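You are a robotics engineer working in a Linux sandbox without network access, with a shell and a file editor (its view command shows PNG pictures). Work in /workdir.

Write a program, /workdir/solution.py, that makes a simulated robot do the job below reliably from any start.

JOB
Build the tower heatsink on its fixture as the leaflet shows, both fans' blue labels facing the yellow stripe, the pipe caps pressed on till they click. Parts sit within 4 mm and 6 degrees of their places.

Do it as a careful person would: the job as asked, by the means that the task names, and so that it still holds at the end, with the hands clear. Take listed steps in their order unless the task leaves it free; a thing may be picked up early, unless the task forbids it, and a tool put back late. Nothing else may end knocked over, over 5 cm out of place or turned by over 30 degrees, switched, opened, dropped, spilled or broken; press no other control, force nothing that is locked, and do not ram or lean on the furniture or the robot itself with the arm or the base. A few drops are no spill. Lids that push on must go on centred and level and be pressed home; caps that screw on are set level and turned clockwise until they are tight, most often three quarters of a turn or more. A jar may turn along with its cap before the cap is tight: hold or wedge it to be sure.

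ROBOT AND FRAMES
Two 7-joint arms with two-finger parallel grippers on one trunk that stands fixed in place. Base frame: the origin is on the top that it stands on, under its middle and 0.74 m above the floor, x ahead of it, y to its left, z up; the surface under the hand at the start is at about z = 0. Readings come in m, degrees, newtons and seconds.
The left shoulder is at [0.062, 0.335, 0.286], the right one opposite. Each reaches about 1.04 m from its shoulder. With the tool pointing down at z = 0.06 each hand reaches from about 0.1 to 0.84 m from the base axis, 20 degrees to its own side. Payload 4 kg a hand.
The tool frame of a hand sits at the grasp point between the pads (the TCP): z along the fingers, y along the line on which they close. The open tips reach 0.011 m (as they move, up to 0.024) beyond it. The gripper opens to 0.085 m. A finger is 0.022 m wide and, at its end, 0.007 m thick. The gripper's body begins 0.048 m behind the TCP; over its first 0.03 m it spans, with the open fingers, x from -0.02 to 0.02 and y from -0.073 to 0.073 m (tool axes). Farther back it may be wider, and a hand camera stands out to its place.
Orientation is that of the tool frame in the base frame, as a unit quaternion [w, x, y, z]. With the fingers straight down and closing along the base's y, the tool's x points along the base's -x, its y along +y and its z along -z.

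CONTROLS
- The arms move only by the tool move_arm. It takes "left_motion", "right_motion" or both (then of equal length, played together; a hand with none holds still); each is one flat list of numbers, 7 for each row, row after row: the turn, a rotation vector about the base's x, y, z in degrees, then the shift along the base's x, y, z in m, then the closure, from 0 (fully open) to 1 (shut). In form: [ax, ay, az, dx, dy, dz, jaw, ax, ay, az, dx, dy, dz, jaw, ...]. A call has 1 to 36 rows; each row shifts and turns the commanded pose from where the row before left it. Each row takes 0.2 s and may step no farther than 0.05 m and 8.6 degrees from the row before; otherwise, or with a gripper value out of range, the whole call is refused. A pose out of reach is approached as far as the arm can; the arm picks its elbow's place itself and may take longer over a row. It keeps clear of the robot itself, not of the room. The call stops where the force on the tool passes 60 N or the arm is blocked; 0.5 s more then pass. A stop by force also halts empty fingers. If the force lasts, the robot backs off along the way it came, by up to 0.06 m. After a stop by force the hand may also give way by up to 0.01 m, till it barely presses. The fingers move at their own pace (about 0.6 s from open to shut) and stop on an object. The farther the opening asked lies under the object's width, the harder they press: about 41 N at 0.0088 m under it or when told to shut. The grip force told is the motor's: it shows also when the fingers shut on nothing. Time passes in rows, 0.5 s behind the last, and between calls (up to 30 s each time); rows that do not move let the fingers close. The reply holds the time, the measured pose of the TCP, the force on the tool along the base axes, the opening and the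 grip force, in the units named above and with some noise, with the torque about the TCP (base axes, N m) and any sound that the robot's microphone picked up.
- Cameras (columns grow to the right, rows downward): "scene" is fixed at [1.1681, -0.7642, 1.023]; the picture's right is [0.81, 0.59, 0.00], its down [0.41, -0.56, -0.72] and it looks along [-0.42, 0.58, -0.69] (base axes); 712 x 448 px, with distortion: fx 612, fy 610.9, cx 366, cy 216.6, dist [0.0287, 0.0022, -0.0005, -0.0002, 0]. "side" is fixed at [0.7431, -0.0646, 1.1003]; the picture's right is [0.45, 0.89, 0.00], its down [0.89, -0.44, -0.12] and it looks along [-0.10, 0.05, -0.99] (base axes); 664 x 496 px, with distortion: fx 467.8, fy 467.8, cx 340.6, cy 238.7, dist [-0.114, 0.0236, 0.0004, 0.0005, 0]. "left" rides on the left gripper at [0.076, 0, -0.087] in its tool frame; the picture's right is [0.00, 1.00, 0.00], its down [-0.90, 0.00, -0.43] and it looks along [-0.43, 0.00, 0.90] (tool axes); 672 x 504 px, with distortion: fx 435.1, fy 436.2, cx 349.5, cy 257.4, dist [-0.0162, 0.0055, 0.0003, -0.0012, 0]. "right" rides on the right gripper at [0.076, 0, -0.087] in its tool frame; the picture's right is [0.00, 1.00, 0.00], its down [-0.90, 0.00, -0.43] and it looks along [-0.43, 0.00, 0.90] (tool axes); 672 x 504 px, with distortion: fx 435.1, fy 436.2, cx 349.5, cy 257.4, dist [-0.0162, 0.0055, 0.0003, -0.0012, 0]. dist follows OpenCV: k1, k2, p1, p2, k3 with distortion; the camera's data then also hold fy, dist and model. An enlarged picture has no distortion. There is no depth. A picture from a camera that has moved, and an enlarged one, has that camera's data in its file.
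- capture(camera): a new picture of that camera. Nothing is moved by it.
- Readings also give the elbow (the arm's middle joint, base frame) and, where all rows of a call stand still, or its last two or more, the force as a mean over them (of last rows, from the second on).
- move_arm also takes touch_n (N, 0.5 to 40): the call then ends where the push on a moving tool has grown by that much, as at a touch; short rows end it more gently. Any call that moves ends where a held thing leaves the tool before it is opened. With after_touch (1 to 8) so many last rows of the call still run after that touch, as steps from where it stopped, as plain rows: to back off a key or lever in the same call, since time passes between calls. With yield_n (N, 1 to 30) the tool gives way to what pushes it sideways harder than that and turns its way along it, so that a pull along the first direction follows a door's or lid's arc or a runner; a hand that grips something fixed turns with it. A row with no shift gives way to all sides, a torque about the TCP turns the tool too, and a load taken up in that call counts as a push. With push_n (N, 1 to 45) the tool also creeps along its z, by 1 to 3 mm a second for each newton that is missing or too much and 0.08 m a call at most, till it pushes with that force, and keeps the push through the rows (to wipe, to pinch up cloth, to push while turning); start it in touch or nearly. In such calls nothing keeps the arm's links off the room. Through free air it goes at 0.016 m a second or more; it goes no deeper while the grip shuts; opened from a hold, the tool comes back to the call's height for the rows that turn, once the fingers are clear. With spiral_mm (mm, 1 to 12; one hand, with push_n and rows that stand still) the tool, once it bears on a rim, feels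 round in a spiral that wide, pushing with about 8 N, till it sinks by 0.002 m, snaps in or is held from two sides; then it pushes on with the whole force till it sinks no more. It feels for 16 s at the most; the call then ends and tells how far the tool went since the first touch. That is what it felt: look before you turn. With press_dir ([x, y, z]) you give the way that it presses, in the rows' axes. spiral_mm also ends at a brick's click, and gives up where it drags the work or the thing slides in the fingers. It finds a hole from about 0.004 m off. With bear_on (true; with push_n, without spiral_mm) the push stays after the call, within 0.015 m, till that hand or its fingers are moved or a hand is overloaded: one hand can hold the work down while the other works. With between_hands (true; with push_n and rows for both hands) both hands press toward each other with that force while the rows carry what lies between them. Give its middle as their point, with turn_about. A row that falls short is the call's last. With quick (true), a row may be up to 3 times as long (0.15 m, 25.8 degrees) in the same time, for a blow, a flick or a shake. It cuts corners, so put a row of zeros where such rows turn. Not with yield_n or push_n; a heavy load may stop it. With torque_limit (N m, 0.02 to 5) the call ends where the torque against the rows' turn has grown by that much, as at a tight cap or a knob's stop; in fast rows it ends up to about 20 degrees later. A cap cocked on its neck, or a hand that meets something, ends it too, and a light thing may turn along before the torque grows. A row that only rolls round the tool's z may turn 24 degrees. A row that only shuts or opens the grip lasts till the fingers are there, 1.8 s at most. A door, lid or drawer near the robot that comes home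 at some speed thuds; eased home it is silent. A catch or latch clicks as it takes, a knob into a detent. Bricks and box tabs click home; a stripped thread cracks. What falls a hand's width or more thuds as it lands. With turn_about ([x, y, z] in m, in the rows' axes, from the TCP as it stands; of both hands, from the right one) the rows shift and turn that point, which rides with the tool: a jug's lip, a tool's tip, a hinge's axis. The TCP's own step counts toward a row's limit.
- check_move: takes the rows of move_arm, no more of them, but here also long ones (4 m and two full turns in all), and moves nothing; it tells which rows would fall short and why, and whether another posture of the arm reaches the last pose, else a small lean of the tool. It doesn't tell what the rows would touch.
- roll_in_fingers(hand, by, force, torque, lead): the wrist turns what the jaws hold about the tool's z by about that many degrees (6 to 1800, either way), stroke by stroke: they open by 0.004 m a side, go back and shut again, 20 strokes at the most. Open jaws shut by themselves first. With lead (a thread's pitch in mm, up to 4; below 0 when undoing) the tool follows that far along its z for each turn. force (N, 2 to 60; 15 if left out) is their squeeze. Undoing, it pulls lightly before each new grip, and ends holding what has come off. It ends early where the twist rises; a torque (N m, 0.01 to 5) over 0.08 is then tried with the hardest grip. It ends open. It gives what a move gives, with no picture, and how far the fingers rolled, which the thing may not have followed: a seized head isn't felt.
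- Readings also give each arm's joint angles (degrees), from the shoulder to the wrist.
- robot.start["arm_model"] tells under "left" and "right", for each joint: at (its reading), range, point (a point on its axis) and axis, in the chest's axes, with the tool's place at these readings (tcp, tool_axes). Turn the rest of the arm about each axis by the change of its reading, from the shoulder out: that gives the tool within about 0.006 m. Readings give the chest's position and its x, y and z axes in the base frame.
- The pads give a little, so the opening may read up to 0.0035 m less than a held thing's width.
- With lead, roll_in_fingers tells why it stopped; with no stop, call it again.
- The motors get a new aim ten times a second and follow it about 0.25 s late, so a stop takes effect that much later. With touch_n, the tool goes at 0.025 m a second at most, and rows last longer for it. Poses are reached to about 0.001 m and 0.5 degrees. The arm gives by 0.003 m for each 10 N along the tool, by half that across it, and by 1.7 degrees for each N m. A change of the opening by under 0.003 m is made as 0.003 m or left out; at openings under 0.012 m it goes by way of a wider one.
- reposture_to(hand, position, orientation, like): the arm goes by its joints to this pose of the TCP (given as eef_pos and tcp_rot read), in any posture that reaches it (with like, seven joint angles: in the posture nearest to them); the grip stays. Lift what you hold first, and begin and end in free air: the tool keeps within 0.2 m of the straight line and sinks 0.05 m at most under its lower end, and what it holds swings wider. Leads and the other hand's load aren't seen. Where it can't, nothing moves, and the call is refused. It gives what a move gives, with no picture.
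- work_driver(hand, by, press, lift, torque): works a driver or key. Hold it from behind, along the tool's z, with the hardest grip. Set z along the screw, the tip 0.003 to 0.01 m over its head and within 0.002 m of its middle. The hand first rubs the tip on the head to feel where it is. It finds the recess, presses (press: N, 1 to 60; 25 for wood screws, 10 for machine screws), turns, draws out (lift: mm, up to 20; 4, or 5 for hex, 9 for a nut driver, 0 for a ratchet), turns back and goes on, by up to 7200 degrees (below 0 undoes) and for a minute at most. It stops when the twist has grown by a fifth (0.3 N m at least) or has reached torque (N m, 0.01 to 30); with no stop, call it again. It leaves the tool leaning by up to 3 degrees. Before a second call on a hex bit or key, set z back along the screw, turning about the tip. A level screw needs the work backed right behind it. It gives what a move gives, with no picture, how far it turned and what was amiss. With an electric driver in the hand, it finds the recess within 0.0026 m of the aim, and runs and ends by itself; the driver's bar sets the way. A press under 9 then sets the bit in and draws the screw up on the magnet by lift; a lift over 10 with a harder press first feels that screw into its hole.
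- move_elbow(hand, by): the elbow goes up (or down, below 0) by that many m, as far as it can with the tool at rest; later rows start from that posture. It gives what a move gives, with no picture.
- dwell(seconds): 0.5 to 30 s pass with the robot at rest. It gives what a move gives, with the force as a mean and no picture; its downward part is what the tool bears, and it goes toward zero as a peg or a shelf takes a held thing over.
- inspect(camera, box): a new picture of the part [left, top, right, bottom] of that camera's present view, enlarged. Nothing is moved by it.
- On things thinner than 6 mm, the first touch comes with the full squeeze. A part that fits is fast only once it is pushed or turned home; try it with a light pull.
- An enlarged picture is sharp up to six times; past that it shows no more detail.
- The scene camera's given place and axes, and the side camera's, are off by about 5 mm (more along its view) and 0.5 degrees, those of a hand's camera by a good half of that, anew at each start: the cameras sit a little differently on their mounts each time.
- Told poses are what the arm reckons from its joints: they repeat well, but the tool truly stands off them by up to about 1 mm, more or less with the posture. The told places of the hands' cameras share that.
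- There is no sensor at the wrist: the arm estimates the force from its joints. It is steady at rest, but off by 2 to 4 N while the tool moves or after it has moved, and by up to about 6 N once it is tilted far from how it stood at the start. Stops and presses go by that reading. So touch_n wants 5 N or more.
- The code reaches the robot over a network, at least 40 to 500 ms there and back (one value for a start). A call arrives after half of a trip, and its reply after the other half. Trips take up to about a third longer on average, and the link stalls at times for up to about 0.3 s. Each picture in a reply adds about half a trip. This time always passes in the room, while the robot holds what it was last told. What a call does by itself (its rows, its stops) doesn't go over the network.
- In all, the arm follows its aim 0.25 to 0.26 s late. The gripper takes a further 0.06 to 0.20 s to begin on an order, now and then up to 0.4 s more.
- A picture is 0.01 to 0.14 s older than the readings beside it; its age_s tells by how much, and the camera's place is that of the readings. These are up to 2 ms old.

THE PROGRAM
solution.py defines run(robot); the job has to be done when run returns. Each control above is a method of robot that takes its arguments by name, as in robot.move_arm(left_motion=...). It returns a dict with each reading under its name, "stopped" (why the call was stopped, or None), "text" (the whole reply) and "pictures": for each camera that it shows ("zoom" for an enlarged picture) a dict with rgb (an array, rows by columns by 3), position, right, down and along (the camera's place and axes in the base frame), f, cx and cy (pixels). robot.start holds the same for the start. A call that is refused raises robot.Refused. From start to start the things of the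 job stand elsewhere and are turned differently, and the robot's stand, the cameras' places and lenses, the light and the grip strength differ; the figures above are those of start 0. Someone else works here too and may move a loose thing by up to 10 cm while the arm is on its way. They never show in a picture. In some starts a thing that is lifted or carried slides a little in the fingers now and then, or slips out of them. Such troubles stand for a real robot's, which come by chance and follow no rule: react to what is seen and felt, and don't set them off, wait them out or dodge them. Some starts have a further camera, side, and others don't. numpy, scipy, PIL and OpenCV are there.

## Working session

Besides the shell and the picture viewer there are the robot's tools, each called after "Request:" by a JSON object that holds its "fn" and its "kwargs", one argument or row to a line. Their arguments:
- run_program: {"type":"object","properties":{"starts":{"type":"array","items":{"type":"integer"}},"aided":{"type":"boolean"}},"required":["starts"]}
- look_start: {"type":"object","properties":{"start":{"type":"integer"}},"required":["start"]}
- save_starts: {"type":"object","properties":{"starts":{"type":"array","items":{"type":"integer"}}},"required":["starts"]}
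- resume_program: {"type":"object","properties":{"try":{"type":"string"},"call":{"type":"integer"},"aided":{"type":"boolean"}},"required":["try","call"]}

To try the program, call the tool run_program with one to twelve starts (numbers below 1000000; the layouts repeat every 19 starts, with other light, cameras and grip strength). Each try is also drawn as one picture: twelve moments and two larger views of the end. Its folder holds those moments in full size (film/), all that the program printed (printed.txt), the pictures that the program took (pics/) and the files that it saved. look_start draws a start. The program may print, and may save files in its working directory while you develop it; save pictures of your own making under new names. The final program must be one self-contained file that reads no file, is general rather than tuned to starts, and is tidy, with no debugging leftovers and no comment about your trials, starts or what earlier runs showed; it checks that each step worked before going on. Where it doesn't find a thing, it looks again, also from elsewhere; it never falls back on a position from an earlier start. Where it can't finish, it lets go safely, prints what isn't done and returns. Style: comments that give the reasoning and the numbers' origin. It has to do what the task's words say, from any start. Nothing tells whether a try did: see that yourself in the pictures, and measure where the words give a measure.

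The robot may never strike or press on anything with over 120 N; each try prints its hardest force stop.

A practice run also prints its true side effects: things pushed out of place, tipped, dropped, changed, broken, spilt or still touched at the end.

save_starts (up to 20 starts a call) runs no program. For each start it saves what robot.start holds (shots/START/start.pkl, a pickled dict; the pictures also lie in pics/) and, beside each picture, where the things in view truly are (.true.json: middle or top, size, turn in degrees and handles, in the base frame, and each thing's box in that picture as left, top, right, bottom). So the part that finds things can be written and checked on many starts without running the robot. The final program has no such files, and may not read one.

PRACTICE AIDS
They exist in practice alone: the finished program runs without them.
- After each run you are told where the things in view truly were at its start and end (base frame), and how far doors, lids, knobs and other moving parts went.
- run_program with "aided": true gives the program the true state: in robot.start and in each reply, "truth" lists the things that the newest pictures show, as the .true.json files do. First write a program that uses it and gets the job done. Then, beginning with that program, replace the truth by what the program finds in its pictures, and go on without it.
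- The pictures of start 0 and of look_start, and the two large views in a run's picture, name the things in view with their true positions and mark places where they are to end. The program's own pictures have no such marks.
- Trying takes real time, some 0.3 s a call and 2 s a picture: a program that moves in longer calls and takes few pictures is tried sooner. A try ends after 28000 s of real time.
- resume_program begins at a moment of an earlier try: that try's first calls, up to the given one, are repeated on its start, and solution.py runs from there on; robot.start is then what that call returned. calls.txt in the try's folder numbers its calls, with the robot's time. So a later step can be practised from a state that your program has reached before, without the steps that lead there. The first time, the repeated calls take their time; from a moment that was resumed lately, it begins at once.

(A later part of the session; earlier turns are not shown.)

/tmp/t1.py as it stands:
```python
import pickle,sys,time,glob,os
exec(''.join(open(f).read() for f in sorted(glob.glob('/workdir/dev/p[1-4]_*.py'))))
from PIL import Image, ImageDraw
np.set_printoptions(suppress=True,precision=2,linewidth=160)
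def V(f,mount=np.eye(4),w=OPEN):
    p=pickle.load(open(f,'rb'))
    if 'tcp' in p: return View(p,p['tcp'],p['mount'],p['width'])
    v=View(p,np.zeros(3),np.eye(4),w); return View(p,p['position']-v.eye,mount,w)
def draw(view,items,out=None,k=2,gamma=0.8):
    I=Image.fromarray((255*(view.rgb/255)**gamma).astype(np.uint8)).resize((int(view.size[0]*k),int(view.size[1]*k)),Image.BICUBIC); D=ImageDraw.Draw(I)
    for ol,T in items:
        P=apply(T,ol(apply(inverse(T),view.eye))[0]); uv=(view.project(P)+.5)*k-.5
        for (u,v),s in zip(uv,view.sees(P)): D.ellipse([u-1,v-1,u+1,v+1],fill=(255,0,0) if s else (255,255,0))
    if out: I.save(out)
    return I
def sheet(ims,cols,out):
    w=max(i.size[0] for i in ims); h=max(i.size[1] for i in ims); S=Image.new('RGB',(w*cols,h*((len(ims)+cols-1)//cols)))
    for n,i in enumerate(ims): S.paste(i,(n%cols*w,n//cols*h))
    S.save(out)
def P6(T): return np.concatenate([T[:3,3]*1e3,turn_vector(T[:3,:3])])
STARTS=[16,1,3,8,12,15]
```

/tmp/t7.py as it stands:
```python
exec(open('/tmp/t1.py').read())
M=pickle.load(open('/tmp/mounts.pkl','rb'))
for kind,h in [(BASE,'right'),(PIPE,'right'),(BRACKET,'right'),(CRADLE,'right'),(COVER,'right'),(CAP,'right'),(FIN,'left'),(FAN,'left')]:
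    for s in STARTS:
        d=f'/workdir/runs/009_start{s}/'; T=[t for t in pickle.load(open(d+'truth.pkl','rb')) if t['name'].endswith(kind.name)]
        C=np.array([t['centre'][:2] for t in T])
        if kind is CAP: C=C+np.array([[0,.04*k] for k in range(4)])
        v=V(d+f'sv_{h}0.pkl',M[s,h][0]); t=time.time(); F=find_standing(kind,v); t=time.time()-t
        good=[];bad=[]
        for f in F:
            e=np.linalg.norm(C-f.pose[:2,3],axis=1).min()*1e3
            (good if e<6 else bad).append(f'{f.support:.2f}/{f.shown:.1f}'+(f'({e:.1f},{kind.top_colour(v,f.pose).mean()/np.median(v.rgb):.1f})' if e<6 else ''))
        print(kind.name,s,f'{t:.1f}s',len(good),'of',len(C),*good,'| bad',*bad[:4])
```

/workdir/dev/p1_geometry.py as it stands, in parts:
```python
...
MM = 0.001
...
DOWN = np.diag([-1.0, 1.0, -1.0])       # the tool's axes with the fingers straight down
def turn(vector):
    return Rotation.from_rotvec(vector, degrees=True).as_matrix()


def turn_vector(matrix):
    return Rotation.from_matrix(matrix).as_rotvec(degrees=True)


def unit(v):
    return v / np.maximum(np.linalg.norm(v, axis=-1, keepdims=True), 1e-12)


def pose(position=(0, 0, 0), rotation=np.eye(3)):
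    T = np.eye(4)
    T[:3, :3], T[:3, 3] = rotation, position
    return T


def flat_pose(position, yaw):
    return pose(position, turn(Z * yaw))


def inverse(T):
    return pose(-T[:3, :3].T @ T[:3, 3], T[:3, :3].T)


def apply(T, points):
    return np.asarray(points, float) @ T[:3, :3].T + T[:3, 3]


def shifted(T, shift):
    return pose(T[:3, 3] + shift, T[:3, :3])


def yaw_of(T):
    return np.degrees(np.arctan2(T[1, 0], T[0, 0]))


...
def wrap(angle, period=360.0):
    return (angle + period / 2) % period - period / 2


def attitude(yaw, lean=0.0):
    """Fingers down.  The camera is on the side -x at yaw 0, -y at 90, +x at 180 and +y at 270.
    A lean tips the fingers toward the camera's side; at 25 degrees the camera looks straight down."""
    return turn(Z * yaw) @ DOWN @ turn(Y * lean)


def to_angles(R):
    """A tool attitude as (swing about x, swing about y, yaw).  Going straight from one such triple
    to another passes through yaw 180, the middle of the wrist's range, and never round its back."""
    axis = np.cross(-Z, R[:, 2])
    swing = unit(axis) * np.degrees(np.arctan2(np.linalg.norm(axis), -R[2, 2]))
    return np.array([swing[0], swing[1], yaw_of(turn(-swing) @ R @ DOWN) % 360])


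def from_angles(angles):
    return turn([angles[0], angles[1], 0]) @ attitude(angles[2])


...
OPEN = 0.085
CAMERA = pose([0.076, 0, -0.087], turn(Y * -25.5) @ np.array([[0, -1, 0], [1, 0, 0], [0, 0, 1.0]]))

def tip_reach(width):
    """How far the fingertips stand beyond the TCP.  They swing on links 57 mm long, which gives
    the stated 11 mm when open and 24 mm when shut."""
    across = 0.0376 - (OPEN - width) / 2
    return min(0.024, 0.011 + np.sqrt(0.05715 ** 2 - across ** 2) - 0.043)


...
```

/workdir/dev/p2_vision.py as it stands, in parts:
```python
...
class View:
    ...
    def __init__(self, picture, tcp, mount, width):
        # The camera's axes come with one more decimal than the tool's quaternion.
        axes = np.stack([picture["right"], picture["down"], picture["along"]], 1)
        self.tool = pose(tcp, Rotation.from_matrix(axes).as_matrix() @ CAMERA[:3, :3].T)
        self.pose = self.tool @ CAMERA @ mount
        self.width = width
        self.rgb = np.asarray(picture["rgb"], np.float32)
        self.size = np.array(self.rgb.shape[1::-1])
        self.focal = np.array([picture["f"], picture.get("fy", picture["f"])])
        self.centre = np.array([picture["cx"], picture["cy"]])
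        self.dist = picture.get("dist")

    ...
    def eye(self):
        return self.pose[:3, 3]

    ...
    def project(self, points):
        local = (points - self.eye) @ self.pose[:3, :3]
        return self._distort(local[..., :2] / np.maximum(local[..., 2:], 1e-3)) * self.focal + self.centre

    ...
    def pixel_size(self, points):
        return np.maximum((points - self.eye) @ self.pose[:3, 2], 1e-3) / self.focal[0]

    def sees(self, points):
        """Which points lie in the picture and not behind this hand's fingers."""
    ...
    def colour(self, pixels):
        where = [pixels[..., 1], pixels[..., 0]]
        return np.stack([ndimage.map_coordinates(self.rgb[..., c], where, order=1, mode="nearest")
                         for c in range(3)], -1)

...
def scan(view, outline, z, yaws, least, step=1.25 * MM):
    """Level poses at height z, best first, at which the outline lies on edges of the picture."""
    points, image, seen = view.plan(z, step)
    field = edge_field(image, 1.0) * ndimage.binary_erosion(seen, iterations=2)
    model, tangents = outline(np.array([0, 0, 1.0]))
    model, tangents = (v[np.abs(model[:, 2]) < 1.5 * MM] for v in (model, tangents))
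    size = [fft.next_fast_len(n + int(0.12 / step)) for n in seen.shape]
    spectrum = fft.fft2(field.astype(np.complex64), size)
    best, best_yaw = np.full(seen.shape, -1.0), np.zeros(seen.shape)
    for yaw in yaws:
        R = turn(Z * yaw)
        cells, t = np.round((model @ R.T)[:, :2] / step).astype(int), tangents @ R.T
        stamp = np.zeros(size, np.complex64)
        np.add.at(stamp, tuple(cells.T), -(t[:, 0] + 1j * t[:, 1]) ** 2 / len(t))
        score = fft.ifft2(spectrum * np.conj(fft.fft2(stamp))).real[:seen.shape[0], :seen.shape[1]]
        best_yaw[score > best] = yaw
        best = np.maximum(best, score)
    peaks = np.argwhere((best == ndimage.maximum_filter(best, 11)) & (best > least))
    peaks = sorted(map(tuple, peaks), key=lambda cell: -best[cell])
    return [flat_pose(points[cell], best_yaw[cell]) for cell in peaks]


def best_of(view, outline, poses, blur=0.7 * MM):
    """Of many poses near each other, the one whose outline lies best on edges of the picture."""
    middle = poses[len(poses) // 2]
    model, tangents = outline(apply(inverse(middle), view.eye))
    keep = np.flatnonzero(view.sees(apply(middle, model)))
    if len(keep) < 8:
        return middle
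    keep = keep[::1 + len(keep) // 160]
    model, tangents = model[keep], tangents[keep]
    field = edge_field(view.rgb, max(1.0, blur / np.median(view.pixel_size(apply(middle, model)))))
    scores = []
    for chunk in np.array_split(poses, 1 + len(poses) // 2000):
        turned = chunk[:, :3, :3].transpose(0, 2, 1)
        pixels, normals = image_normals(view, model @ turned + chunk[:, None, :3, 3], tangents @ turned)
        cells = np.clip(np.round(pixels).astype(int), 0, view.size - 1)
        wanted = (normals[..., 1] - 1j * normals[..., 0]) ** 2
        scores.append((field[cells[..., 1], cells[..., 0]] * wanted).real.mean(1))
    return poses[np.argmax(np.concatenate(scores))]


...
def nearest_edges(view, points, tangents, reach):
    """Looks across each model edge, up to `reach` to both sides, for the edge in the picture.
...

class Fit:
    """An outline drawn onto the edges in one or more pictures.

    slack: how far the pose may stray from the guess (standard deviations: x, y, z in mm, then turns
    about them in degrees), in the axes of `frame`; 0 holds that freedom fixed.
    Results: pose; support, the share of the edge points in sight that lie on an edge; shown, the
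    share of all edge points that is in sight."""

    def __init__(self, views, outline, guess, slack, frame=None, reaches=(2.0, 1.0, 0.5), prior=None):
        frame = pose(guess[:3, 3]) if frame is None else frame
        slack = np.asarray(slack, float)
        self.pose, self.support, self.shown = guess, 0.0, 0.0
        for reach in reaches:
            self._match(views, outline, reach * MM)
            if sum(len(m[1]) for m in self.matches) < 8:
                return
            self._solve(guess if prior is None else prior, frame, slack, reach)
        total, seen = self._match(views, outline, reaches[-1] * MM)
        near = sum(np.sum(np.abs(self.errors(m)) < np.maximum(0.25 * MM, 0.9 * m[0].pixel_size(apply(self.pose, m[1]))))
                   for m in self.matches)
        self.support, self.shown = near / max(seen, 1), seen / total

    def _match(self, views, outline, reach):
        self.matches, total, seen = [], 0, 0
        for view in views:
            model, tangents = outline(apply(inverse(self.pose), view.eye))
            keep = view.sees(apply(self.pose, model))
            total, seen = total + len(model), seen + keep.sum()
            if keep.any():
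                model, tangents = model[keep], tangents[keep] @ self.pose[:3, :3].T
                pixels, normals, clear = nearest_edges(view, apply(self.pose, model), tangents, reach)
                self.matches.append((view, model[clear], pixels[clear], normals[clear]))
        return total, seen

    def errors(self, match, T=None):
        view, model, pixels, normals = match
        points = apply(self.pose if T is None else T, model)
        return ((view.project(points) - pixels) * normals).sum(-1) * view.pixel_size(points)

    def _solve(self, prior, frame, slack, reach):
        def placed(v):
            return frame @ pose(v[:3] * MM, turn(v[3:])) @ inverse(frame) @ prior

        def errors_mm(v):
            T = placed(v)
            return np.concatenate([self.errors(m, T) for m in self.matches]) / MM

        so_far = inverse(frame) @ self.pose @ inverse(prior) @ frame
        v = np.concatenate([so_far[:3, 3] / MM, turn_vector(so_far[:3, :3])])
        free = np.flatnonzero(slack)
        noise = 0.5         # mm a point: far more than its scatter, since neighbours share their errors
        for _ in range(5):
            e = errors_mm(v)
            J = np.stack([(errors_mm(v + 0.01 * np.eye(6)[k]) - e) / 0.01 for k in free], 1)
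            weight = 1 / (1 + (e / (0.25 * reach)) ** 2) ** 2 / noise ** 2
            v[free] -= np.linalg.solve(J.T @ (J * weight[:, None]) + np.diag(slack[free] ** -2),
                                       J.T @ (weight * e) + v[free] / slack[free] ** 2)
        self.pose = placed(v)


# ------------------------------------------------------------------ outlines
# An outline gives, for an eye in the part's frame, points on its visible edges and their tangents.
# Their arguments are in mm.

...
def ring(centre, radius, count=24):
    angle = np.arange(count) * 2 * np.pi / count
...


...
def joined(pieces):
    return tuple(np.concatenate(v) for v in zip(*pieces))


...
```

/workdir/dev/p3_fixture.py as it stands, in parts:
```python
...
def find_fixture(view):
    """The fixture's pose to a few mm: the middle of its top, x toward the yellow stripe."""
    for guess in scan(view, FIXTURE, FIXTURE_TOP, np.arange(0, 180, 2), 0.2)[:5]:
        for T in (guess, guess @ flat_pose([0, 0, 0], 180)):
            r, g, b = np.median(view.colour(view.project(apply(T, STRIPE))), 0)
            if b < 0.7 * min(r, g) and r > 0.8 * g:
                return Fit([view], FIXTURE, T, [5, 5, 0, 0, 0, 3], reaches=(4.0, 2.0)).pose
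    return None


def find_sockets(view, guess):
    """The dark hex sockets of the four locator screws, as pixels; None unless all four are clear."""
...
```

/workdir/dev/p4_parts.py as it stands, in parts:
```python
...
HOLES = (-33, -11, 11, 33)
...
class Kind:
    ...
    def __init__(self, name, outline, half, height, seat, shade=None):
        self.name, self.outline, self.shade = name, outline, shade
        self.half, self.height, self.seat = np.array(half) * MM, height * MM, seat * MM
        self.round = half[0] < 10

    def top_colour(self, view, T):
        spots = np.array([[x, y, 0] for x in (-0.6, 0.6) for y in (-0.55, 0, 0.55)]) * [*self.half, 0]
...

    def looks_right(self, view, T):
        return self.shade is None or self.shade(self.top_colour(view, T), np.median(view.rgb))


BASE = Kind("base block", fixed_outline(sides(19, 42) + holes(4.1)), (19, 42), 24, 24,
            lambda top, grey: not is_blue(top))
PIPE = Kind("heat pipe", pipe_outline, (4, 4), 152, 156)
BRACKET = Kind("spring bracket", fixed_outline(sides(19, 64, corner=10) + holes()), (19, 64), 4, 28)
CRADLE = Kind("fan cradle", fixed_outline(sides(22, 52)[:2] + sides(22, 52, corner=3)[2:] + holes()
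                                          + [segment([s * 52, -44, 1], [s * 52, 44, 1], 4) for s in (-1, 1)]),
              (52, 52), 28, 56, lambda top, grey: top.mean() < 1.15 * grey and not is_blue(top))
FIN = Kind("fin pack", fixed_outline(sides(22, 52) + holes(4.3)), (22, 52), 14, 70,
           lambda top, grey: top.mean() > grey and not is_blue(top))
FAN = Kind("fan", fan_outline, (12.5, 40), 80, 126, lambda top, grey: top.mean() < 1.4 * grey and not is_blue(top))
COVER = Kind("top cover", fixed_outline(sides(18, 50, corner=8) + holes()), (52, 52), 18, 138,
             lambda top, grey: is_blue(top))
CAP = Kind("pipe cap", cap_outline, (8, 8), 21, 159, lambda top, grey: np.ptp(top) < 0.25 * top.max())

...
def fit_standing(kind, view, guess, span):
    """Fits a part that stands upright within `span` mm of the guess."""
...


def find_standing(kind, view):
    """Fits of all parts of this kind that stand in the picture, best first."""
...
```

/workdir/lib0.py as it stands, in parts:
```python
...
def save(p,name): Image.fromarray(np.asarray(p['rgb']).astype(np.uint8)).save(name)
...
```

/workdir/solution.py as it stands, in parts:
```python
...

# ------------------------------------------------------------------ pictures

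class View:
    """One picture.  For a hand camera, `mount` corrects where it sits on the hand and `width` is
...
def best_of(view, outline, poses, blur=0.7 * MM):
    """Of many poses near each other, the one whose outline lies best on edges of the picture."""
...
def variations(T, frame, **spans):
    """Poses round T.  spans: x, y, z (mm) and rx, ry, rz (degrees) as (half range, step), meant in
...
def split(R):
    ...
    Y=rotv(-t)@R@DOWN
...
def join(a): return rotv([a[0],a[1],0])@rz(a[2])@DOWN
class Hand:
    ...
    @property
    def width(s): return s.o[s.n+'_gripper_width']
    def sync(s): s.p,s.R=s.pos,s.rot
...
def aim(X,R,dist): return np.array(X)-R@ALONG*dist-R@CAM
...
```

```bash
cd /workdir; python3 - <<'E'
s=open('dev/p2_vision.py').read()
s=s.replace('''    model, tangents = outline(np.array([0, 0, 1.0]))
''','''    model, tangents, _ = outline(np.array([0, 0, 1.0]))
''')
s=s.replace('''    model, tangents = outline(apply(inverse(middle), view.eye))
''','''    model, tangents, _ = outline(apply(inverse(middle), view.eye))
''')
i=s.index('class Fit:'); j=s.index('# ------------------------------------------------------------------ outlines')
s=s[:i]+'''class Fit:
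    """An outline drawn onto the edges of a picture.

    slack: how far the pose may stray from the guess (standard deviations: x, y, z in mm, then turns
    about them in degrees), in the axes of `frame`; 0 holds that freedom fixed.
    Results: pose; shown, the share of the outline that is in sight; support, the share of it that
    lies on edges, each line or ring counting alike; weakest, the same for the second worst line
    alone (a part of another length, or one slid along its holes, misses at two lines at least)."""

    def __init__(self, view, outline, guess, slack, frame=None, reaches=(2.0, 1.0, 0.5)):
        self.view, self.outline, self.pose = view, outline, guess
        self.support = self.weakest = 0.0
        frame = pose(guess[:3, 3]) if frame is None else frame
        for reach in reaches:
            if not self._match(reach * MM):
                return
            self._solve(guess, frame, np.asarray(slack, float), reach)
        if self._match(reaches[-1] * MM):
            limit = np.maximum(0.3, 0.9 * view.pixel_size(apply(self.pose, self.model)) / MM)
            hit = self.clear & (np.abs(self._errors(self.pose)) < limit)
            shares = sorted(hit[self.line == n].mean() for n in set(self.line) if np.sum(self.line == n) > 3)
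            if len(shares) > 1:
                self.support, self.weakest = np.mean(shares), shares[1]

    def _match(self, reach):
        model, tangents, line = self.outline(apply(inverse(self.pose), self.view.eye))
        seen = self.view.sees(apply(self.pose, model))
        self.shown = seen.mean()
        if seen.sum() < 8:
            return False
        self.model, self.line = model[seen], line[seen]
        self.pixels, self.normals, self.clear = nearest_edges(
            self.view, apply(self.pose, self.model), tangents[seen] @ self.pose[:3, :3].T, reach)
        return True

    def _errors(self, T):
        points = apply(T, self.model)
        return ((self.view.project(points) - self.pixels) * self.normals).sum(-1) * self.view.pixel_size(points) / MM

    def _solve(self, guess, frame, slack, reach):
        def placed(v):
            return frame @ pose(v[:3] * MM, turn(v[3:])) @ inverse(frame) @ guess

        so_far = inverse(frame) @ self.pose @ inverse(guess) @ frame
        v = np.concatenate([so_far[:3, 3] / MM, turn_vector(so_far[:3, :3])])
        free = np.flatnonzero(slack)
        noise = 0.5         # mm a point: far more than its scatter, since neighbours share their errors
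        for _ in range(5):
            e = self._errors(placed(v))
            J = np.stack([(self._errors(placed(v + 0.01 * np.eye(6)[k])) - e) / 0.01 for k in free], 1)
            weight = self.clear / (1 + (e / (0.25 * reach)) ** 2) ** 2 / noise ** 2
            v[free] -= np.linalg.solve(J.T @ (J * weight[:, None]) + np.diag(slack[free] ** -2),
                                       J.T @ (weight * e) + v[free] / slack[free] ** 2)
        self.pose = placed(v)


'''+s[j:]
s=s.replace('''# An outline gives, for an eye in the part's frame, points on its visible edges and their tangents.
# Their arguments are in mm.''','''# An outline gives, for an eye in the part's frame, points on its visible edges, their tangents and
# the number of the line that each belongs to.  The helpers' arguments are in mm.''')
s=s.replace('''    return tuple(np.concatenate(v) for v in zip(*pieces))
''','''    points, tangents = zip(*pieces)
    return np.concatenate(points), np.concatenate(tangents), np.repeat(range(len(points)), [len(p) for p in points])
''')
open('dev/p2_vision.py','w').write(s)
s=open('dev/p3_fixture.py').read()
s=s.replace("Fit([view]","Fit(view")
open('dev/p3_fixture.py','w').write(s)
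s=open('dev/p4_parts.py').read()
s=s.replace("Fit([view]","Fit(view")
s=s.replace('''    def looks_right(self, view, T):
        return self.shade is None or self.shade(self.top_colour(view, T), np.median(view.rgb))
''','''    def looks_right(self, view, T):
        top = self.top_colour(view, T)
        if self is CAP:         # a light disc with darker ground all round it
            around = view.colour(view.project(apply(T, ring([0, 0, 0], 10.5)[0]))).mean(1)
            return top.mean() > 1.1 * np.percentile(around, 80) and np.ptp(top) < 0.25 * top.max()
        return self.shade is None or self.shade(top, view.grey)
''')
s=s.replace(", 21, 159, lambda top, grey: np.ptp(top) < 0.25 * top.max())",", 21, 159)")
open('dev/p4_parts.py','w').write(s)
s=open('dev/p2_vision.py').read()
s=s.replace('''        self.size = np.array(self.rgb.shape[1::-1])
''','''        self.grey = np.median(self.rgb)
        self.size = np.array(self.rgb.shape[1::-1])
''')
open('dev/p2_vision.py','w').write(s)
s=open('/tmp/t7.py').read()
s=s.replace("f'{f.support:.2f}/{f.shown:.1f}'+(f'({e:.1f},{kind.top_colour(v,f.pose).mean()/np.median(v.rgb):.1f})' if e<6 else '')","f'{f.support:.2f}/{f.weakest:.2f}'")
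open('/tmp/t7.py','w').write(s)
E
python3 /tmp/t7.py
```

```text
base block 16 1.1s 1 of 1 0.87/0.71 | bad 0.64/0.00 0.62/0.13 0.58/0.38 0.53/0.07
base block 1 1.1s 1 of 1 0.73/0.50 | bad 0.64/0.20 0.57/0.00 0.56/0.21 0.53/0.13
base block 3 1.1s 1 of 1 0.90/0.60 | bad 0.64/0.07 0.62/0.07 0.61/0.25 0.58/0.08
base block 8 1.1s 1 of 1 1.00/1.00 | bad 0.69/0.00 0.65/0.20 0.59/0.00 0.58/0.20
base block 12 1.1s 1 of 1 1.00/1.00 | bad 0.72/0.07 0.67/0.20 0.60/0.07 0.59/0.07
base block 15 1.1s 1 of 1 0.91/0.79 | bad 0.56/0.00 0.55/0.21 0.54/0.00 0.54/0.06
heat pipe 16 0.3s 3 of 4 0.83/0.74 0.80/0.97 0.77/0.88 | bad 0.57/0.00
heat pipe 1 0.3s 4 of 4 0.82/0.97 0.74/0.71 0.70/0.42 0.49/0.00 | bad
heat pipe 3 0.3s 4 of 4 0.80/0.86 0.80/0.83 0.79/1.00 0.76/0.89 | bad
heat pipe 8 0.4s 4 of 4 0.92/0.94 0.87/0.83 0.75/0.51 0.64/0.38 | bad 0.42/0.21 0.14/0.00
heat pipe 12 0.3s 4 of 4 0.79/0.86 0.77/0.86 0.76/0.86 0.48/0.00 | bad
heat pipe 15 0.3s 4 of 4 0.80/0.88 0.79/1.00 0.71/0.60 0.56/0.00 | bad
spring bracket 16 1.1s 1 of 1 0.94/0.88 | bad 0.63/0.00 0.61/0.00 0.60/0.09 0.52/0.02
spring bracket 1 1.1s 1 of 1 0.93/0.75 | bad 0.65/0.12 0.64/0.12 0.64/0.00 0.60/0.02
spring bracket 3 1.1s 1 of 1 0.89/0.75 | bad 0.66/0.12 0.63/0.25 0.61/0.00 0.56/0.20
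spring bracket 8 1.1s 1 of 1 0.93/0.75 | bad 0.67/0.28 0.66/0.12 0.65/0.12 0.60/0.21
spring bracket 12 1.1s 1 of 1 0.88/0.62 | bad 0.66/0.00 0.64/0.12 0.61/0.12 0.61/0.09
spring bracket 15 1.1s 1 of 1 0.93/0.75 | bad 0.64/0.00 0.63/0.00 0.60/0.12 0.59/0.25
fan cradle 16 1.2s 1 of 1 1.00/1.00 | bad 0.68/0.12 0.67/0.12 0.51/0.12 0.42/0.07
fan cradle 1 1.2s 1 of 1 1.00/1.00 | bad 0.66/0.12 0.64/0.08 0.53/0.12 0.42/0.12
fan cradle 3 1.2s 1 of 1 0.85/0.39 | bad 0.61/0.19 0.60/0.21 0.45/0.05 0.43/0.21
fan cradle 8 1.1s 1 of 1 1.00/1.00 | bad 0.71/0.17 0.67/0.12 0.51/0.12 0.47/0.04
fan cradle 12 1.2s 1 of 1 0.87/0.74 | bad 0.62/0.12 0.56/0.00 0.45/0.04 0.43/0.00
fan cradle 15 1.2s 1 of 1 0.99/0.96 | bad 0.65/0.12 0.63/0.08 0.48/0.12 0.46/0.00
top cover 16 0.6s 1 of 1 1.00/1.00 | bad 0.85/1.00 0.64/0.12 0.49/0.11
top cover 1 0.6s 1 of 1 1.00/1.00 | bad 0.82/1.00 0.64/0.20 0.43/0.00
top cover 3 0.8s 1 of 1 1.00/1.00 | bad 0.65/0.22 0.61/0.11 0.50/0.11 0.45/0.11
top cover 8 0.6s 1 of 1 1.00/1.00 | bad 0.82/1.00 0.69/0.25 0.52/0.12
top cover 12 0.7s 1 of 1 1.00/1.00 | bad 0.62/0.11 0.61/0.11 0.47/0.11 0.45/0.11
top cover 15 0.6s 1 of 1 1.00/1.00 | bad 0.82/1.00 0.67/0.12 0.43/0.11
pipe cap 16 0.5s 4 of 4 0.59/0.55 0.43/0.09 0.42/0.18 0.35/0.14 | bad 0.67/0.38 0.37/0.14 0.28/0.00
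pipe cap 1 0.5s 4 of 4 0.57/0.57 0.39/0.21 0.39/0.00 0.38/0.21 | bad 0.60/0.25 0.34/0.09 0.34/0.00
pipe cap 3 0.6s 4 of 4 0.36/0.00 0.35/0.09 0.30/0.00 0.27/0.00 | bad 0.37/0.34 0.34/0.00 0.26/0.27 0.23/0.00
pipe cap 8 0.5s 4 of 4 0.52/0.36 0.41/0.00 0.40/0.09 0.36/0.00 | bad 0.44/0.18 0.43/0.21 0.33/0.27 0.28/0.00
pipe cap 12 0.6s 4 of 4 0.51/0.27 0.40/0.18 0.40/0.27 0.36/0.00 | bad 0.44/0.21 0.31/0.14 0.29/0.36 0.28/0.21
pipe cap 15 0.5s 4 of 4 0.50/0.29 0.33/0.09 0.32/0.00 0.30/0.00 | bad 0.66/0.34 0.29/0.07 0.15/0.00
fin pack 16 1.2s 5 of 5 1.00/1.00 0.98/1.00 0.97/1.00 0.92/0.94 0.87/0.76 | bad 0.67/0.18 0.67/0.12 0.66/0.18 0.62/0.12
fin pack 1 1.2s 5 of 5 0.99/1.00 0.97/0.90 0.96/1.00 0.95/1.00 0.94/0.94 | bad 0.71/0.38 0.70/0.21 0.66/0.24 0.64/0.18
fin pack 3 1.1s 5 of 5 0.99/1.00 0.93/0.80 0.93/0.95 0.92/0.82 0.86/0.73 | bad 0.68/0.29 0.68/0.17 0.67/0.12 0.62/0.12
fin pack 8 1.1s 5 of 5 1.00/1.00 1.00/1.00 1.00/1.00 0.97/1.00 0.93/0.88 | bad 0.73/0.25 0.64/0.18 0.64/0.12 0.63/0.00
fin pack 12 1.1s 5 of 5 0.97/1.00 0.91/0.76 0.89/0.79 0.88/0.59 0.86/0.73 | bad 0.74/0.20 0.66/0.18 0.62/0.12 0.61/0.17
fin pack 15 1.2s 5 of 5 1.00/1.00 1.00/1.00 1.00/1.00 0.96/0.88 0.96/0.93 | bad 0.75/0.50 0.66/0.12 0.66/0.12 0.65/0.18
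fan 16 1.0s 2 of 2 1.00/1.00 0.76/0.34 | bad 0.59/0.40 0.49/0.07 0.49/0.00 0.34/0.00
fan 1 1.0s 2 of 2 1.00/1.00 0.68/0.16 | bad 0.52/0.07 0.47/0.07 0.45/0.00 0.41/0.00
fan 3 1.0s 2 of 2 0.98/1.00 0.80/0.38 | bad 0.67/0.60 0.46/0.00 0.44/0.00 0.36/0.00
fan 8 1.0s 2 of 2 0.91/0.96 0.77/0.38 | bad 0.55/0.20 0.53/0.00 0.44/0.00 0.44/0.03
fan 12 1.0s 2 of 2 0.73/0.31 0.72/0.38 | bad 0.52/0.07 0.46/0.00 0.35/0.00 0.31/0.00
fan 15 1.0s 2 of 2 0.97/0.96 0.81/0.38 | bad 0.58/0.40 0.57/0.12 0.38/0.00 0.36/0.00
```

```bash
cd /workdir; python3 - <<'E'
s=open('dev/p1_geometry.py').read()
i=s.index('def to_angles'); j=s.index('def from_angles')
s=s[:i]+'''def to_angles(R, middle):
    """A tool attitude as (swing about x, swing about y, yaw).  The yaw is counted within half a turn
    of the middle of the wrist's range, so going straight between two triples never passes its stop."""
    axis = np.cross(-Z, R[:, 2])
    swing = unit(axis) * np.degrees(np.arctan2(np.linalg.norm(axis), -R[2, 2]))
    return np.array([swing[0], swing[1], middle + wrap(yaw_of(turn(-swing) @ R @ DOWN) - middle)])


'''+s[j:]
s=s.replace("pose([0.076, 0, -0.087], turn","pose([0.076, 0, -0.0875], turn")
open('dev/p1_geometry.py','w').write(s)
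E
cat > dev/p5_hand.py <<'E'


# ------------------------------------------------------------------ moving a hand

CROSSING = 0.195        # the tallest things, the tower's pipes, end at 0.174 m; all crosses above this


class Trouble(Exception):
    """Something did not work; the text tells what."""


class Hand:
    def __init__(self, robot, name):
        self.robot, self.name = robot, name
        self.side = 1 if name == "left" else -1
        self.inward = 180 - 90 * self.side          # the yaw with the camera toward the bench's middle
        self.middle = 180 - 25 * self.side          # the wrist's mid-range when reaching to the fixture
        self.mount = np.eye(4)
        self.opening = OPEN
        self.hang = 0.0                             # how far the load reaches below the TCP
        self.reply = robot.start
        self.aim = self.pose                        # where the rows sent so far should have put the tool

    def reading(self, name):
        return np.array(self.reply[f"{self.name}_{name}"], float)

    @property
    def pose(self):
        return pose(self.reading("eef_pos"), Rotation.from_quat(np.roll(self.reading("tcp_rot"), -1)).as_matrix())

    @property
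    def width(self):
        return float(self.reading("gripper_width"))

    def offset(self, target):
        """Distance (m) and angle (degrees) from the measured pose to a target."""
        gap = inverse(self.pose) @ target
        return np.linalg.norm(gap[:3, 3]), np.linalg.norm(turn_vector(gap[:3, :3]))

    def _rows(self, start, end, step):
        first, last = to_angles(start[:3, :3], self.middle), to_angles(end[:3, :3], self.middle)
        shift, swing = end[:3, 3] - start[:3, 3], last - first
        count = max(np.linalg.norm(shift) / (step or 0.028), (np.linalg.norm(swing[:2]) + abs(swing[2])) / 5)
        shares = np.linspace(0, 1, max(1, int(np.ceil(count))) + 1)
        if step is None:        # eased at both ends; the fastest row is 1.5 times the mean one
            shares = shares ** 2 * (3 - 2 * shares)
        turns = [from_angles(first + swing * share) for share in shares]
        return [[*turn_vector(turns[k + 1] @ turns[k].T), *shift * (shares[k + 1] - shares[k])]
                for k in range(len(shares) - 1)]

    def move(self, *targets, opening=None, step=None, rest=1, **options):
        """Goes straight through the targets, in even rows of `step` if that is given.
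        Tells whether it got through without a stop."""
        if opening is not None:
            self.opening = min(opening, OPEN)
        distance, angle = self.offset(self.aim)
        if distance > 2 * MM or angle > 1:
            self.aim = self.pose
        rows = []
        for target in targets:
            rows += self._rows(self.aim, target, step)
            self.aim = target
        rows += [[0] * 6] * rest
        for first in range(0, len(rows), 36):
            motion = [float(v) for row in rows[first:first + 36] for v in (*row, 1 - self.opening / OPEN)]
            self.reply = self.robot.move_arm(**{f"{self.name}_motion": motion}, **options)
            log_move(self, options)  # dev
            if self.reply["stopped"]:
                self.aim = self.pose
                return False
        return True

    def go(self, *targets, **options):
        """A move through free air, which has to arrive."""
        if not self.move(*targets, **options) or self.offset(targets[-1])[0] > 0.01:
            raise Trouble(f"the {self.name} arm was held up ({self.reply['stopped'] or 'out of reach'})")

    def settle(self, target):
        """Joint friction leaves the tool up to 1.5 mm off; this sends what is missing."""
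        for _ in range(3):
            distance, angle = self.offset(target)
            if distance < 0.35 * MM and angle < 0.25:
                break
            self.aim = self.pose
            self.go(target)
        self.aim = target

    def travel(self, target, **options):
        """Up, across above everything, and down to the target."""
        level = CROSSING + max(self.hang, 0.03)
        here = self.pose
        self.go(shifted(here, Z * max(0, level - here[2, 3])), shifted(target, Z * max(0, level - target[2, 3])),
                target, **options)

    def lower(self, depth, step, force=7):
        """Goes down by `depth` in rows of `step` until it feels a touch; tells whether it felt one."""
        return not self.move(shifted(self.aim, -Z * depth), step=step, rest=0, touch_n=force)

    def rise(self, height, **options):
        self.go(shifted(self.pose, Z * height), **options)

    def set_opening(self, opening):
        self.move(opening=opening, rest=4)

    def park(self):
        """Aside and out of the other arm's way, elbow up and wrist in the middle of its range."""
        self.rise(max(0.0, 0.35 - self.pose[2, 3]))
        self.reply = self.robot.reposture_to(
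            hand=self.name, position=[0.45, 0.34 * self.side, 0.35], like=[0, 20, 0, 95, 0, 65, 0],
            orientation=[float(v) for v in np.roll(Rotation.from_matrix(attitude(180)).as_quat(), 1)])
        self.aim = self.pose

    def look(self, point=None, radius=0.0):
        """A picture of this hand's camera; with a point, enlarged to `radius` round it."""
        picture = None
        if point is not None:
            lens = self.robot.start["pictures"][self.name]
            local = apply(inverse(self.pose @ CAMERA @ self.mount), point)
            size = np.array(lens["rgb"].shape[1::-1])
            half = size / size[1] * radius * lens["f"] / local[2]
            if np.all(2 * half < size):
                centre = np.clip(local[:2] / local[2] * lens["f"] + [lens["cx"], lens["cy"]], half, size - half)
                box = [int(v) for v in (*(centre - half), *(centre + half))]
                picture = self.robot.inspect(camera=self.name, box=box)["pictures"]["zoom"]
        if picture is None:
            picture = self.robot.capture(camera=self.name)["pictures"][self.name]
        log_picture(self, picture)  # dev
        return View(picture, self.pose[:3, 3], self.mount, self.width)

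    def look_from(self, point, rotation, distance, radius=1.0):
        """Travels to where the camera, in this attitude, looks at the point from that far."""
        camera = pose(rotation=rotation) @ CAMERA
        self.travel(pose(point - camera[:3, 2] * distance - camera[:3, 3], rotation), rest=2)
        return self.look(point, radius)
E
cat > dev/p6_job.py <<'E'


# ------------------------------------------------------------------ how each part is held

class Grip:
    """width: the part between the pads; spare: further opening to get round it; depth: fingertips
    below its top; offset: fingertips from its middle toward the hand's own end (all mm);
    lean: of the hand away from the pipes (degrees)."""

    def __init__(self, width, spare, depth, offset=0, lean=0):
        self.width, self.spare, self.depth, self.offset = (v * MM for v in (width, spare, depth, offset))
        self.lean = lean

    def tool(self, yaw):
        """The tool's pose in the part's frame."""
        R = attitude(yaw, self.lean)
        tips = turn(Z * yaw) @ X * self.offset - Z * self.depth
        return pose(tips - R[:, 2] * tip_reach(self.width), R)


# The pipes stand up to 128 mm above a part's seat, but the palm is only 71 mm behind the fingertips.
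# So the low parts are held near one end with the hand leaning outward, which lets it take them all
# the way down.  The depths keep the pads' lower corners off what lies beneath.
GRIPS = {BASE: Grip(38, 16, 15), PIPE: Grip(8, 20, 36), BRACKET: Grip(38, 14, 4, 44, 38),
         CRADLE: Grip(44, 10, 2.5, 21, 35), FIN: Grip(44, 10, 7.5, 36, 22), FAN: Grip(80, 5, 25),
         COVER: Grip(36, 16, 6), CAP: Grip(16, 14, 13)}

# The leaflet's order, with each part's place (mm) beside and above the seat of its sort.
STEPS = ([(BASE, 0, 0, 0)] + [(PIPE, 0, y, 0) for y in HOLES] + [(BRACKET, 0, 0, 0), (CRADLE, 0, 0, 0)]
         + [(FIN, 0, 0, 14 * n) for n in range(5)] + [(FAN, -35, 0, 0), (FAN, 35, 0, 0), (COVER, 0, 0, 0)]
         + [(CAP, 0, y, 0) for y in HOLES])


class Job:
    def __init__(self, robot):
        self.left, self.right = Hand(robot, "left"), Hand(robot, "right")
        self.active = None
        self.tower = {}         # the tower's foot on the fixture, as each arm reckons it
        self.known = {}         # for each kind, where loose ones were last seen

    def use(self, hand):
        if self.active not in (None, hand):
            self.active.park()
        self.active = hand

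    # -------------------------------------------------------------- getting ready

    def prepare(self):
        for hand in (self.left, self.right):
            hand.set_opening(OPEN)
            hand.park()
        fixture = None
        for hand in (self.left, self.right):
            self.use(hand)
            if fixture is None:
                fixture = self.find_fixture(hand)
            fixture = self.tower[hand] = self.calibrate(hand, fixture)

    def find_fixture(self, hand):
        for x, y in ((0.52, 0), (0.52, 0.2), (0.52, -0.15), (0.65, 0)):
            fixture = find_fixture(hand.look_from(np.array([x, y, 0]), attitude(180, 25), 0.45))
            if fixture is not None:
                return fixture
        raise Trouble("the fixture was not found")

    def calibrate(self, hand, fixture):
        """The camera is up to 5 mm off its told place, more than any hole forgives.  Turning the
        hand over the fixture shows that error, and shifting it shows the camera's roll."""
        sightings = []
        for spin, lean, shift in ((-180, 0, 0), (-90, 0, 0), (0, 0, 0.06), (0, 0, -0.06), (0, 36, 0), (0, 0, 0)):
            hand_yaw = hand.inward - spin * hand.side
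            camera = pose(rotation=attitude(hand_yaw, lean)) @ CAMERA
            hand.travel(pose(fixture[:3, 3] + X * shift - camera[:3, 2] * 0.3 - camera[:3, 3], attitude(hand_yaw, lean)),
                        rest=2)
            view = hand.look(fixture[:3, 3], 0.055)
            pixels = find_sockets(view, fixture)
            if pixels is not None:
                sightings.append((view, pixels))
        if len(sightings) >= 4:
            hand.mount, fixture, misfit = calibrate(sightings, fixture)
            log("cal", hand.name, len(sightings), six(hand.mount), six(fixture), round(misfit, 3))  # dev
            if misfit < 0.5:
                return fixture
        raise Trouble(f"the {hand.name} camera could not be calibrated on the fixture")

    # -------------------------------------------------------------- finding and taking

    def survey(self, kind, hand, dx=0.0, dy=0.29):
        """Looks over this hand's side of the bench for loose parts of one kind."""
        self.use(hand)
        centre = self.tower[hand][:3, 3] * [1, 1, 0]
        view = hand.look_from(centre + [dx, dy * hand.side, 0], attitude(180, 25), 0.45)
        found = []
        for fit in find_standing(kind, view):
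            place = fit.pose[:2, 3]
            if (fit.support > kind.likely and np.linalg.norm(place - centre[:2]) > 0.07
                    and all(np.linalg.norm(place - T[:2, 3]) > 1.8 * kind.half[0] for T in found)):
                found.append(fit.pose)
                log("survey", kind.name, six(fit.pose), quality(fit))  # dev
        return found

    def candidates(self, kind):
        """Places to try: those seen before, then what ever wider searches turn up."""
        home = self.left if kind in (FIN, FAN) else self.right
        other = self.right if home is self.left else self.left
        searches = [(home, 0, 0.29), (home, 0.06, 0.2), (other, 0, 0.2), (home, -0.08, 0.36), (other, 0, 0.36)]
        while True:
            while self.known.get(kind):
                yield self.known[kind].pop(0)
            if not searches:
                return
            self.known[kind] = self.survey(kind, *searches.pop(0))

    def grip_for(self, kind, hand, part):
        """The part's pose, named so that this hand can take it, and the tool's pose in its frame."""
        yaw = 0 if kind.round else wrap(yaw_of(part), 180)
        return flat_pose(part[:3, 3], yaw), GRIPS[kind].tool(180 if kind is FAN else hand.inward)

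    def close_look(self, kind, hand, part):
        """From just above the grip, finds the part exactly; None if it is not there."""
        part, grip = self.grip_for(kind, hand, part)
        above = shifted(part @ grip, Z * (0.09 + GRIPS[kind].depth))
        if kind is PIPE:        # from the side, lest the row of pipes be seen one behind another
            above = shifted(above, X * 0.03)
        hand.travel(above, opening=OPEN, rest=2)
        view = hand.look(part[:3, 3] - Z * min(kind.height, 0.06) / 2, kind.half[1] + 0.028)
        fit = fit_standing(kind, view, part, 8)
        free = Fit(view, kind.outline, fit.pose, [3, 3, 3, 0, 0, 0 if kind.round else 3])  # dev
        log("close", kind.name, six(fit.pose), quality(fit), "free z", six(free.pose)[2], view, kind, fit)  # dev
        return fit.pose if fit.support > kind.sure and kind.looks_right(view, fit.pose) else None

    def pick(self, kind):
        """Takes a loose part; gives the hand and the part's expected pose in the tool's frame."""
        grip = GRIPS[kind]
        for seen in self.candidates(kind):
            hand = self.left if seen[1, 3] > self.tower[self.left][1, 3] else self.right
            self.use(hand)
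            part = self.close_look(kind, hand, seen)
            if part is None:
                continue
            part, tool = self.grip_for(kind, hand, part)
            approach = grip.depth + 0.015
            hand.go(shifted(part @ tool, Z * approach), opening=grip.width + grip.spare, rest=2)
            hand.settle(shifted(part @ tool, Z * approach))
            if hand.lower(approach, 3 * MM, 9):
                log("touched at pick", six(hand.pose), six(part @ tool))  # dev
            held = inverse(hand.pose) @ part
            hand.set_opening(0)
            if abs(hand.width - grip.width) < 4 * MM:
                held[:3, 3] -= Y * (held[:3, 3] @ Y)            # the pads centre it
                hand.hang = hand.pose[2, 3] - part[2, 3] + kind.height
                hand.go(shifted(hand.aim, Z * 0.03), step=6 * MM, rest=0)
                return hand, held
            log("missed", hand.width)  # dev
            hand.set_opening(grip.width + grip.spare)
        raise Trouble(f"no loose {kind.name} was found")

    def in_hand(self, kind, hand, expected):
        """Measures how the part sits in the fingers.  It can slide along the pads and turn between them."""
        if abs(hand.width - GRIPS[kind].width) > 4 * MM:
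            raise Trouble(f"the {kind.name} slipped out")
        tool = hand.pose
        part = tool @ expected
        view = hand.look(part[:3, 3] - Z * min(kind.height, 0.04) / 2, 1 if kind is PIPE else kind.half[1] + 0.018)
        pads = view.tool @ pose(Z * 0.012)
        guess = best_of(view, kind.outline, variations(view.tool @ expected, pads, x=(5, 1), z=(6, 1), ry=(6, 1)))
        fit = Fit(view, kind.outline, guess, [2, 1, 2, 0.5, 2, 0 if kind.round else 0.7], pads)
        held = inverse(view.tool) @ fit.pose
        log("held", kind.name, six(held @ inverse(expected)), quality(fit), view, kind, fit)  # dev
        return held, view

    # -------------------------------------------------------------- putting in

    def put(self, kind, hand, held, place):
        seat = self.tower[hand] @ pose(place + Z * kind.seat)
        entry = {BASE: 0.008, PIPE: 0.020, FAN: 0.080}.get(kind, PIPE.seat - place[2] - kind.seat + kind.height)
        aside = self.tower[hand][:3, 0] * np.sign(place[0]) * 2.5 * MM
        hover = shifted(seat, Z * (entry + 0.008) + aside)
        hand.travel(hover @ inverse(held), rest=2)
        held, view = self.in_hand(kind, hand, held)
        hand.go(hover @ inverse(held))
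        hand.settle(hover @ inverse(held))

        def above_seat():
            return (hand.pose @ held)[2, 3] - seat[2, 3]

        if kind is FAN:
            touched = hand.lower(above_seat() - 0.016, 4 * MM)
            hand.settle(shifted(seat, Z * 0.016 + aside * 0.1) @ inverse(held))
            touched = hand.lower(0.008, 1.2 * MM)
        else:
            touched = hand.lower(min(0.02, above_seat() - 0.002), 1.2 * MM)
        log("entry", touched, round(above_seat() / MM, 1), hand.reading("force"))  # dev
        if not touched and above_seat() > 0.004:
            touched = hand.lower(above_seat() - 0.003, 3 * MM)
            log("down", touched, round(above_seat() / MM, 1), hand.reading("force"))  # dev
        if not touched:
            touched = hand.lower(above_seat() + 0.004, 0.6 * MM, 6)
        log("seat", touched, round(above_seat() / MM, 1), hand.reading("force"), six(inverse(seat) @ hand.pose @ held))  # dev
        if kind is CAP:
            hand.move(push_n=45, rest=12)
            log("pushed", round(above_seat() / MM, 1), hand.reading("force"), hand.reply["text"])  # dev
        if above_seat() > 0.004:
            raise Trouble(f"the {kind.name} stuck {above_seat() / MM:.0f} mm above its seat")
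        hand.set_opening(GRIPS[kind].width + GRIPS[kind].spare)
        hand.hang = 0.0
        hand.rise(max(0.245 - hand.pose[2, 3], 0.08))
        hand.move(opening=OPEN, rest=3)
        view = hand.look(seat[:3, 3], max(kind.half[1], 0.03) + 0.015)
        guess = best_of(view, kind.outline, variations(seat, seat, x=(3, 0.75), y=(3, 0.75), z=(8, 2)))
        fit = Fit(view, kind.outline, guess, [2, 2, 3, 1, 1, 0 if kind.round else 2])
        log("seated", kind.name, six(inverse(seat) @ fit.pose), quality(fit), view, kind, fit)  # dev
        if kind is BASE:
            shift = inverse(seat) @ Fit(view, kind.outline, seat, [2, 2, 0, 0, 0, 2]).pose
            self.tower = {h: T @ shift for h, T in self.tower.items()}


def run(robot):
    job = Job(robot)
    try:
        job.prepare()
        for kind, *place in STEPS:
            log("----", kind.name, place, job.right.reply["time"])  # dev
            hand, held = job.pick(kind)
            job.put(kind, hand, held, np.array(place) * MM)
        job.active.park()
    except Trouble as trouble:
        print("Not finished:", trouble)
E
python3 - <<'E'
s=open('/workdir/dev/p4_parts.py').read()
s=s.replace("        self.round = half[0] < 10\n","        self.round = half[0] < 10\n        self.likely, self.sure = (0.25, 0.3) if self.round else (0.65, 0.55)\n")
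open('/workdir/dev/p4_parts.py','w').write(s)
E
cat > dev/debug.py <<'E'


import pickle
from PIL import Image, ImageDraw
np.set_printoptions(suppress=True, precision=2, linewidth=200)
_N = [0]
def six(T): return np.round(np.concatenate([T[:3, 3] * 1e3, turn_vector(T[:3, :3])]), 1)
def quality(f): return f"q {f.support:.2f}/{f.weakest:.2f}/{f.shown:.2f}"
def log(*a):
    a = list(a)
    if a and isinstance(a[-1], Fit):
        fit, kind, view = a.pop(), a.pop(), a.pop()
        I = Image.fromarray((255 * (view.rgb / 255) ** 0.8).astype(np.uint8)); D = ImageDraw.Draw(I)
        P = apply(fit.pose, fit.outline(apply(inverse(fit.pose), view.eye))[0])
        for (u, v), s in zip(view.project(P), view.sees(P)): D.rectangle([u - .5, v - .5, u + .5, v + .5], fill=(255, 0, 0) if s else (255, 255, 0))
        I.save(f"o{_N[0]:03d}_{a[0]}.jpg", quality=88); a.append(f"#{_N[0]}")
    with open("log.txt", "a") as f: print(*a, file=f)
def log_move(h, options):
    r = h.reply
    extra = [l[:260] for l in r["text"].split("\n") if not l.startswith(("left_", "right_", "time", "chest"))]
    with open("log.txt", "a") as f:
        print("      mv", h.name[0], r["time"], h.reading("eef_pos") * 1e3, "d", np.round((h.pose[:3, 3] - h.aim[:3, 3]) * 1e3, 1), "F", h.reading("force"), "w", round(h.width * 1e3, 1),
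              "q", np.round(h.reading("joint angles")).astype(int), options or "", extra or "", file=f)
def log_picture(h, p):
    _N[0] += 1
    pickle.dump(dict(p, tcp=h.pose[:3, 3], mount=h.mount, width=h.width), open(f"v{_N[0]:03d}.pkl", "wb"))
E
cat > build.py <<'E'
import glob,sys,re
src=''.join(open(f).read() for f in sorted(glob.glob('/workdir/dev/p[0-9]_*.py')))
if 'final' in sys.argv: src=''.join(l for l in src.splitlines(True) if not l.rstrip().endswith('# dev'))
else: src+=open('/workdir/dev/debug.py').read()+''.join(open(f).read() for f in sys.argv[1:])
compile(src,'solution.py','exec'); open('/workdir/solution.py','w').write(src); print(len(src.splitlines()),'lines')
E
python3 build.py; df -h /workdir | tail -1
```

```text
951 lines
/dev/vda        252G  2.0G   80G   3% /
```

Request:
{"fn": "run_program", "kwargs": {
  "starts": [16]
}}

```text
start 16: the program ran to its end; ended at 235 s after 88 calls; force stops 0; side effects: tw pipe4 is still touched; picture: runs/011_start16/film.png
truly, at the start (base frame, m): base block middle [0.585, -0.245, 0.018], turned 90.0 degrees; spring bracket middle [0.51, -0.245, 0.021], turned 90.0 degrees; fan cradle middle [0.395, -0.24, 0.021], turned 90.0 degrees; tower fan middle [0.57, 0.3, 0.046], turned 90.0 degrees; tower fan middle [0.485, 0.3, 0.046], turned 90.0 degrees; fin pack middle [0.581, 0.14, 0.013], turned 90.0 degrees; fin pack middle [0.507, 0.14, 0.013], turned 90.0 degrees; fin pack middle [0.433, 0.14, 0.013], turned 90.0 degrees; fin pack middle [0.359, 0.14, 0.013], turned 90.0 degrees; fin pack middle [0.385, 0.3, 0.013], turned 90.0 degrees; top cover middle [0.41, -0.4, 0.015], turned 90.0 degrees; short heat pipe middle [0.52, -0.46, 0.082], turned 90.0 degrees; short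 heat pipe middle [0.52, -0.42, 0.082], turned 90.0 degrees; short heat pipe middle [0.52, -0.38, 0.082], turned 90.0 degrees; short heat pipe middle [0.52, -0.34, 0.082], turned 90.0 degrees; pipe cap middle [0.585, -0.46, 0.017], turned 90.0 degrees
truly, at the end (base frame, m): base block middle [0.5, -0.05, 0.03], turned 90.0 degrees; spring bracket middle [0.51, -0.245, 0.021], turned 90.0 degrees; fan cradle middle [0.395, -0.24, 0.021], turned 90.0 degrees; tower fan middle [0.57, 0.3, 0.046], turned 90.0 degrees; tower fan middle [0.485, 0.3, 0.046], turned 90.0 degrees; fin pack middle [0.581, 0.14, 0.013], turned 90.0 degrees; fin pack middle [0.507, 0.14, 0.013], turned 90.0 degrees; fin pack middle [0.433, 0.14, 0.013], turned 90.0 degrees; fin pack middle [0.359, 0.14, 0.013], turned 90.0 degrees; fin pack middle [0.385, 0.3, 0.013], turned 90.0 degrees; top cover middle [0.41, -0.4, 0.015], turned 90.0 degrees; short heat pipe middle [0.52, -0.46, 0.082], turned 90.0 degrees; short heat pipe middle [0.52, -0.42, 0.082], turned 90.0 degrees; short heat pipe middle [0.52, -0.38, 0.082], turned 90.0 degrees; short heat pipe middle [0.5, -0.08, 0.106], turned 90.0 degrees; pipe cap middle [0.585, -0.46, 0.017], turned 90.0 degrees
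Not finished: the heat pipe stuck 4 mm above its seat
```

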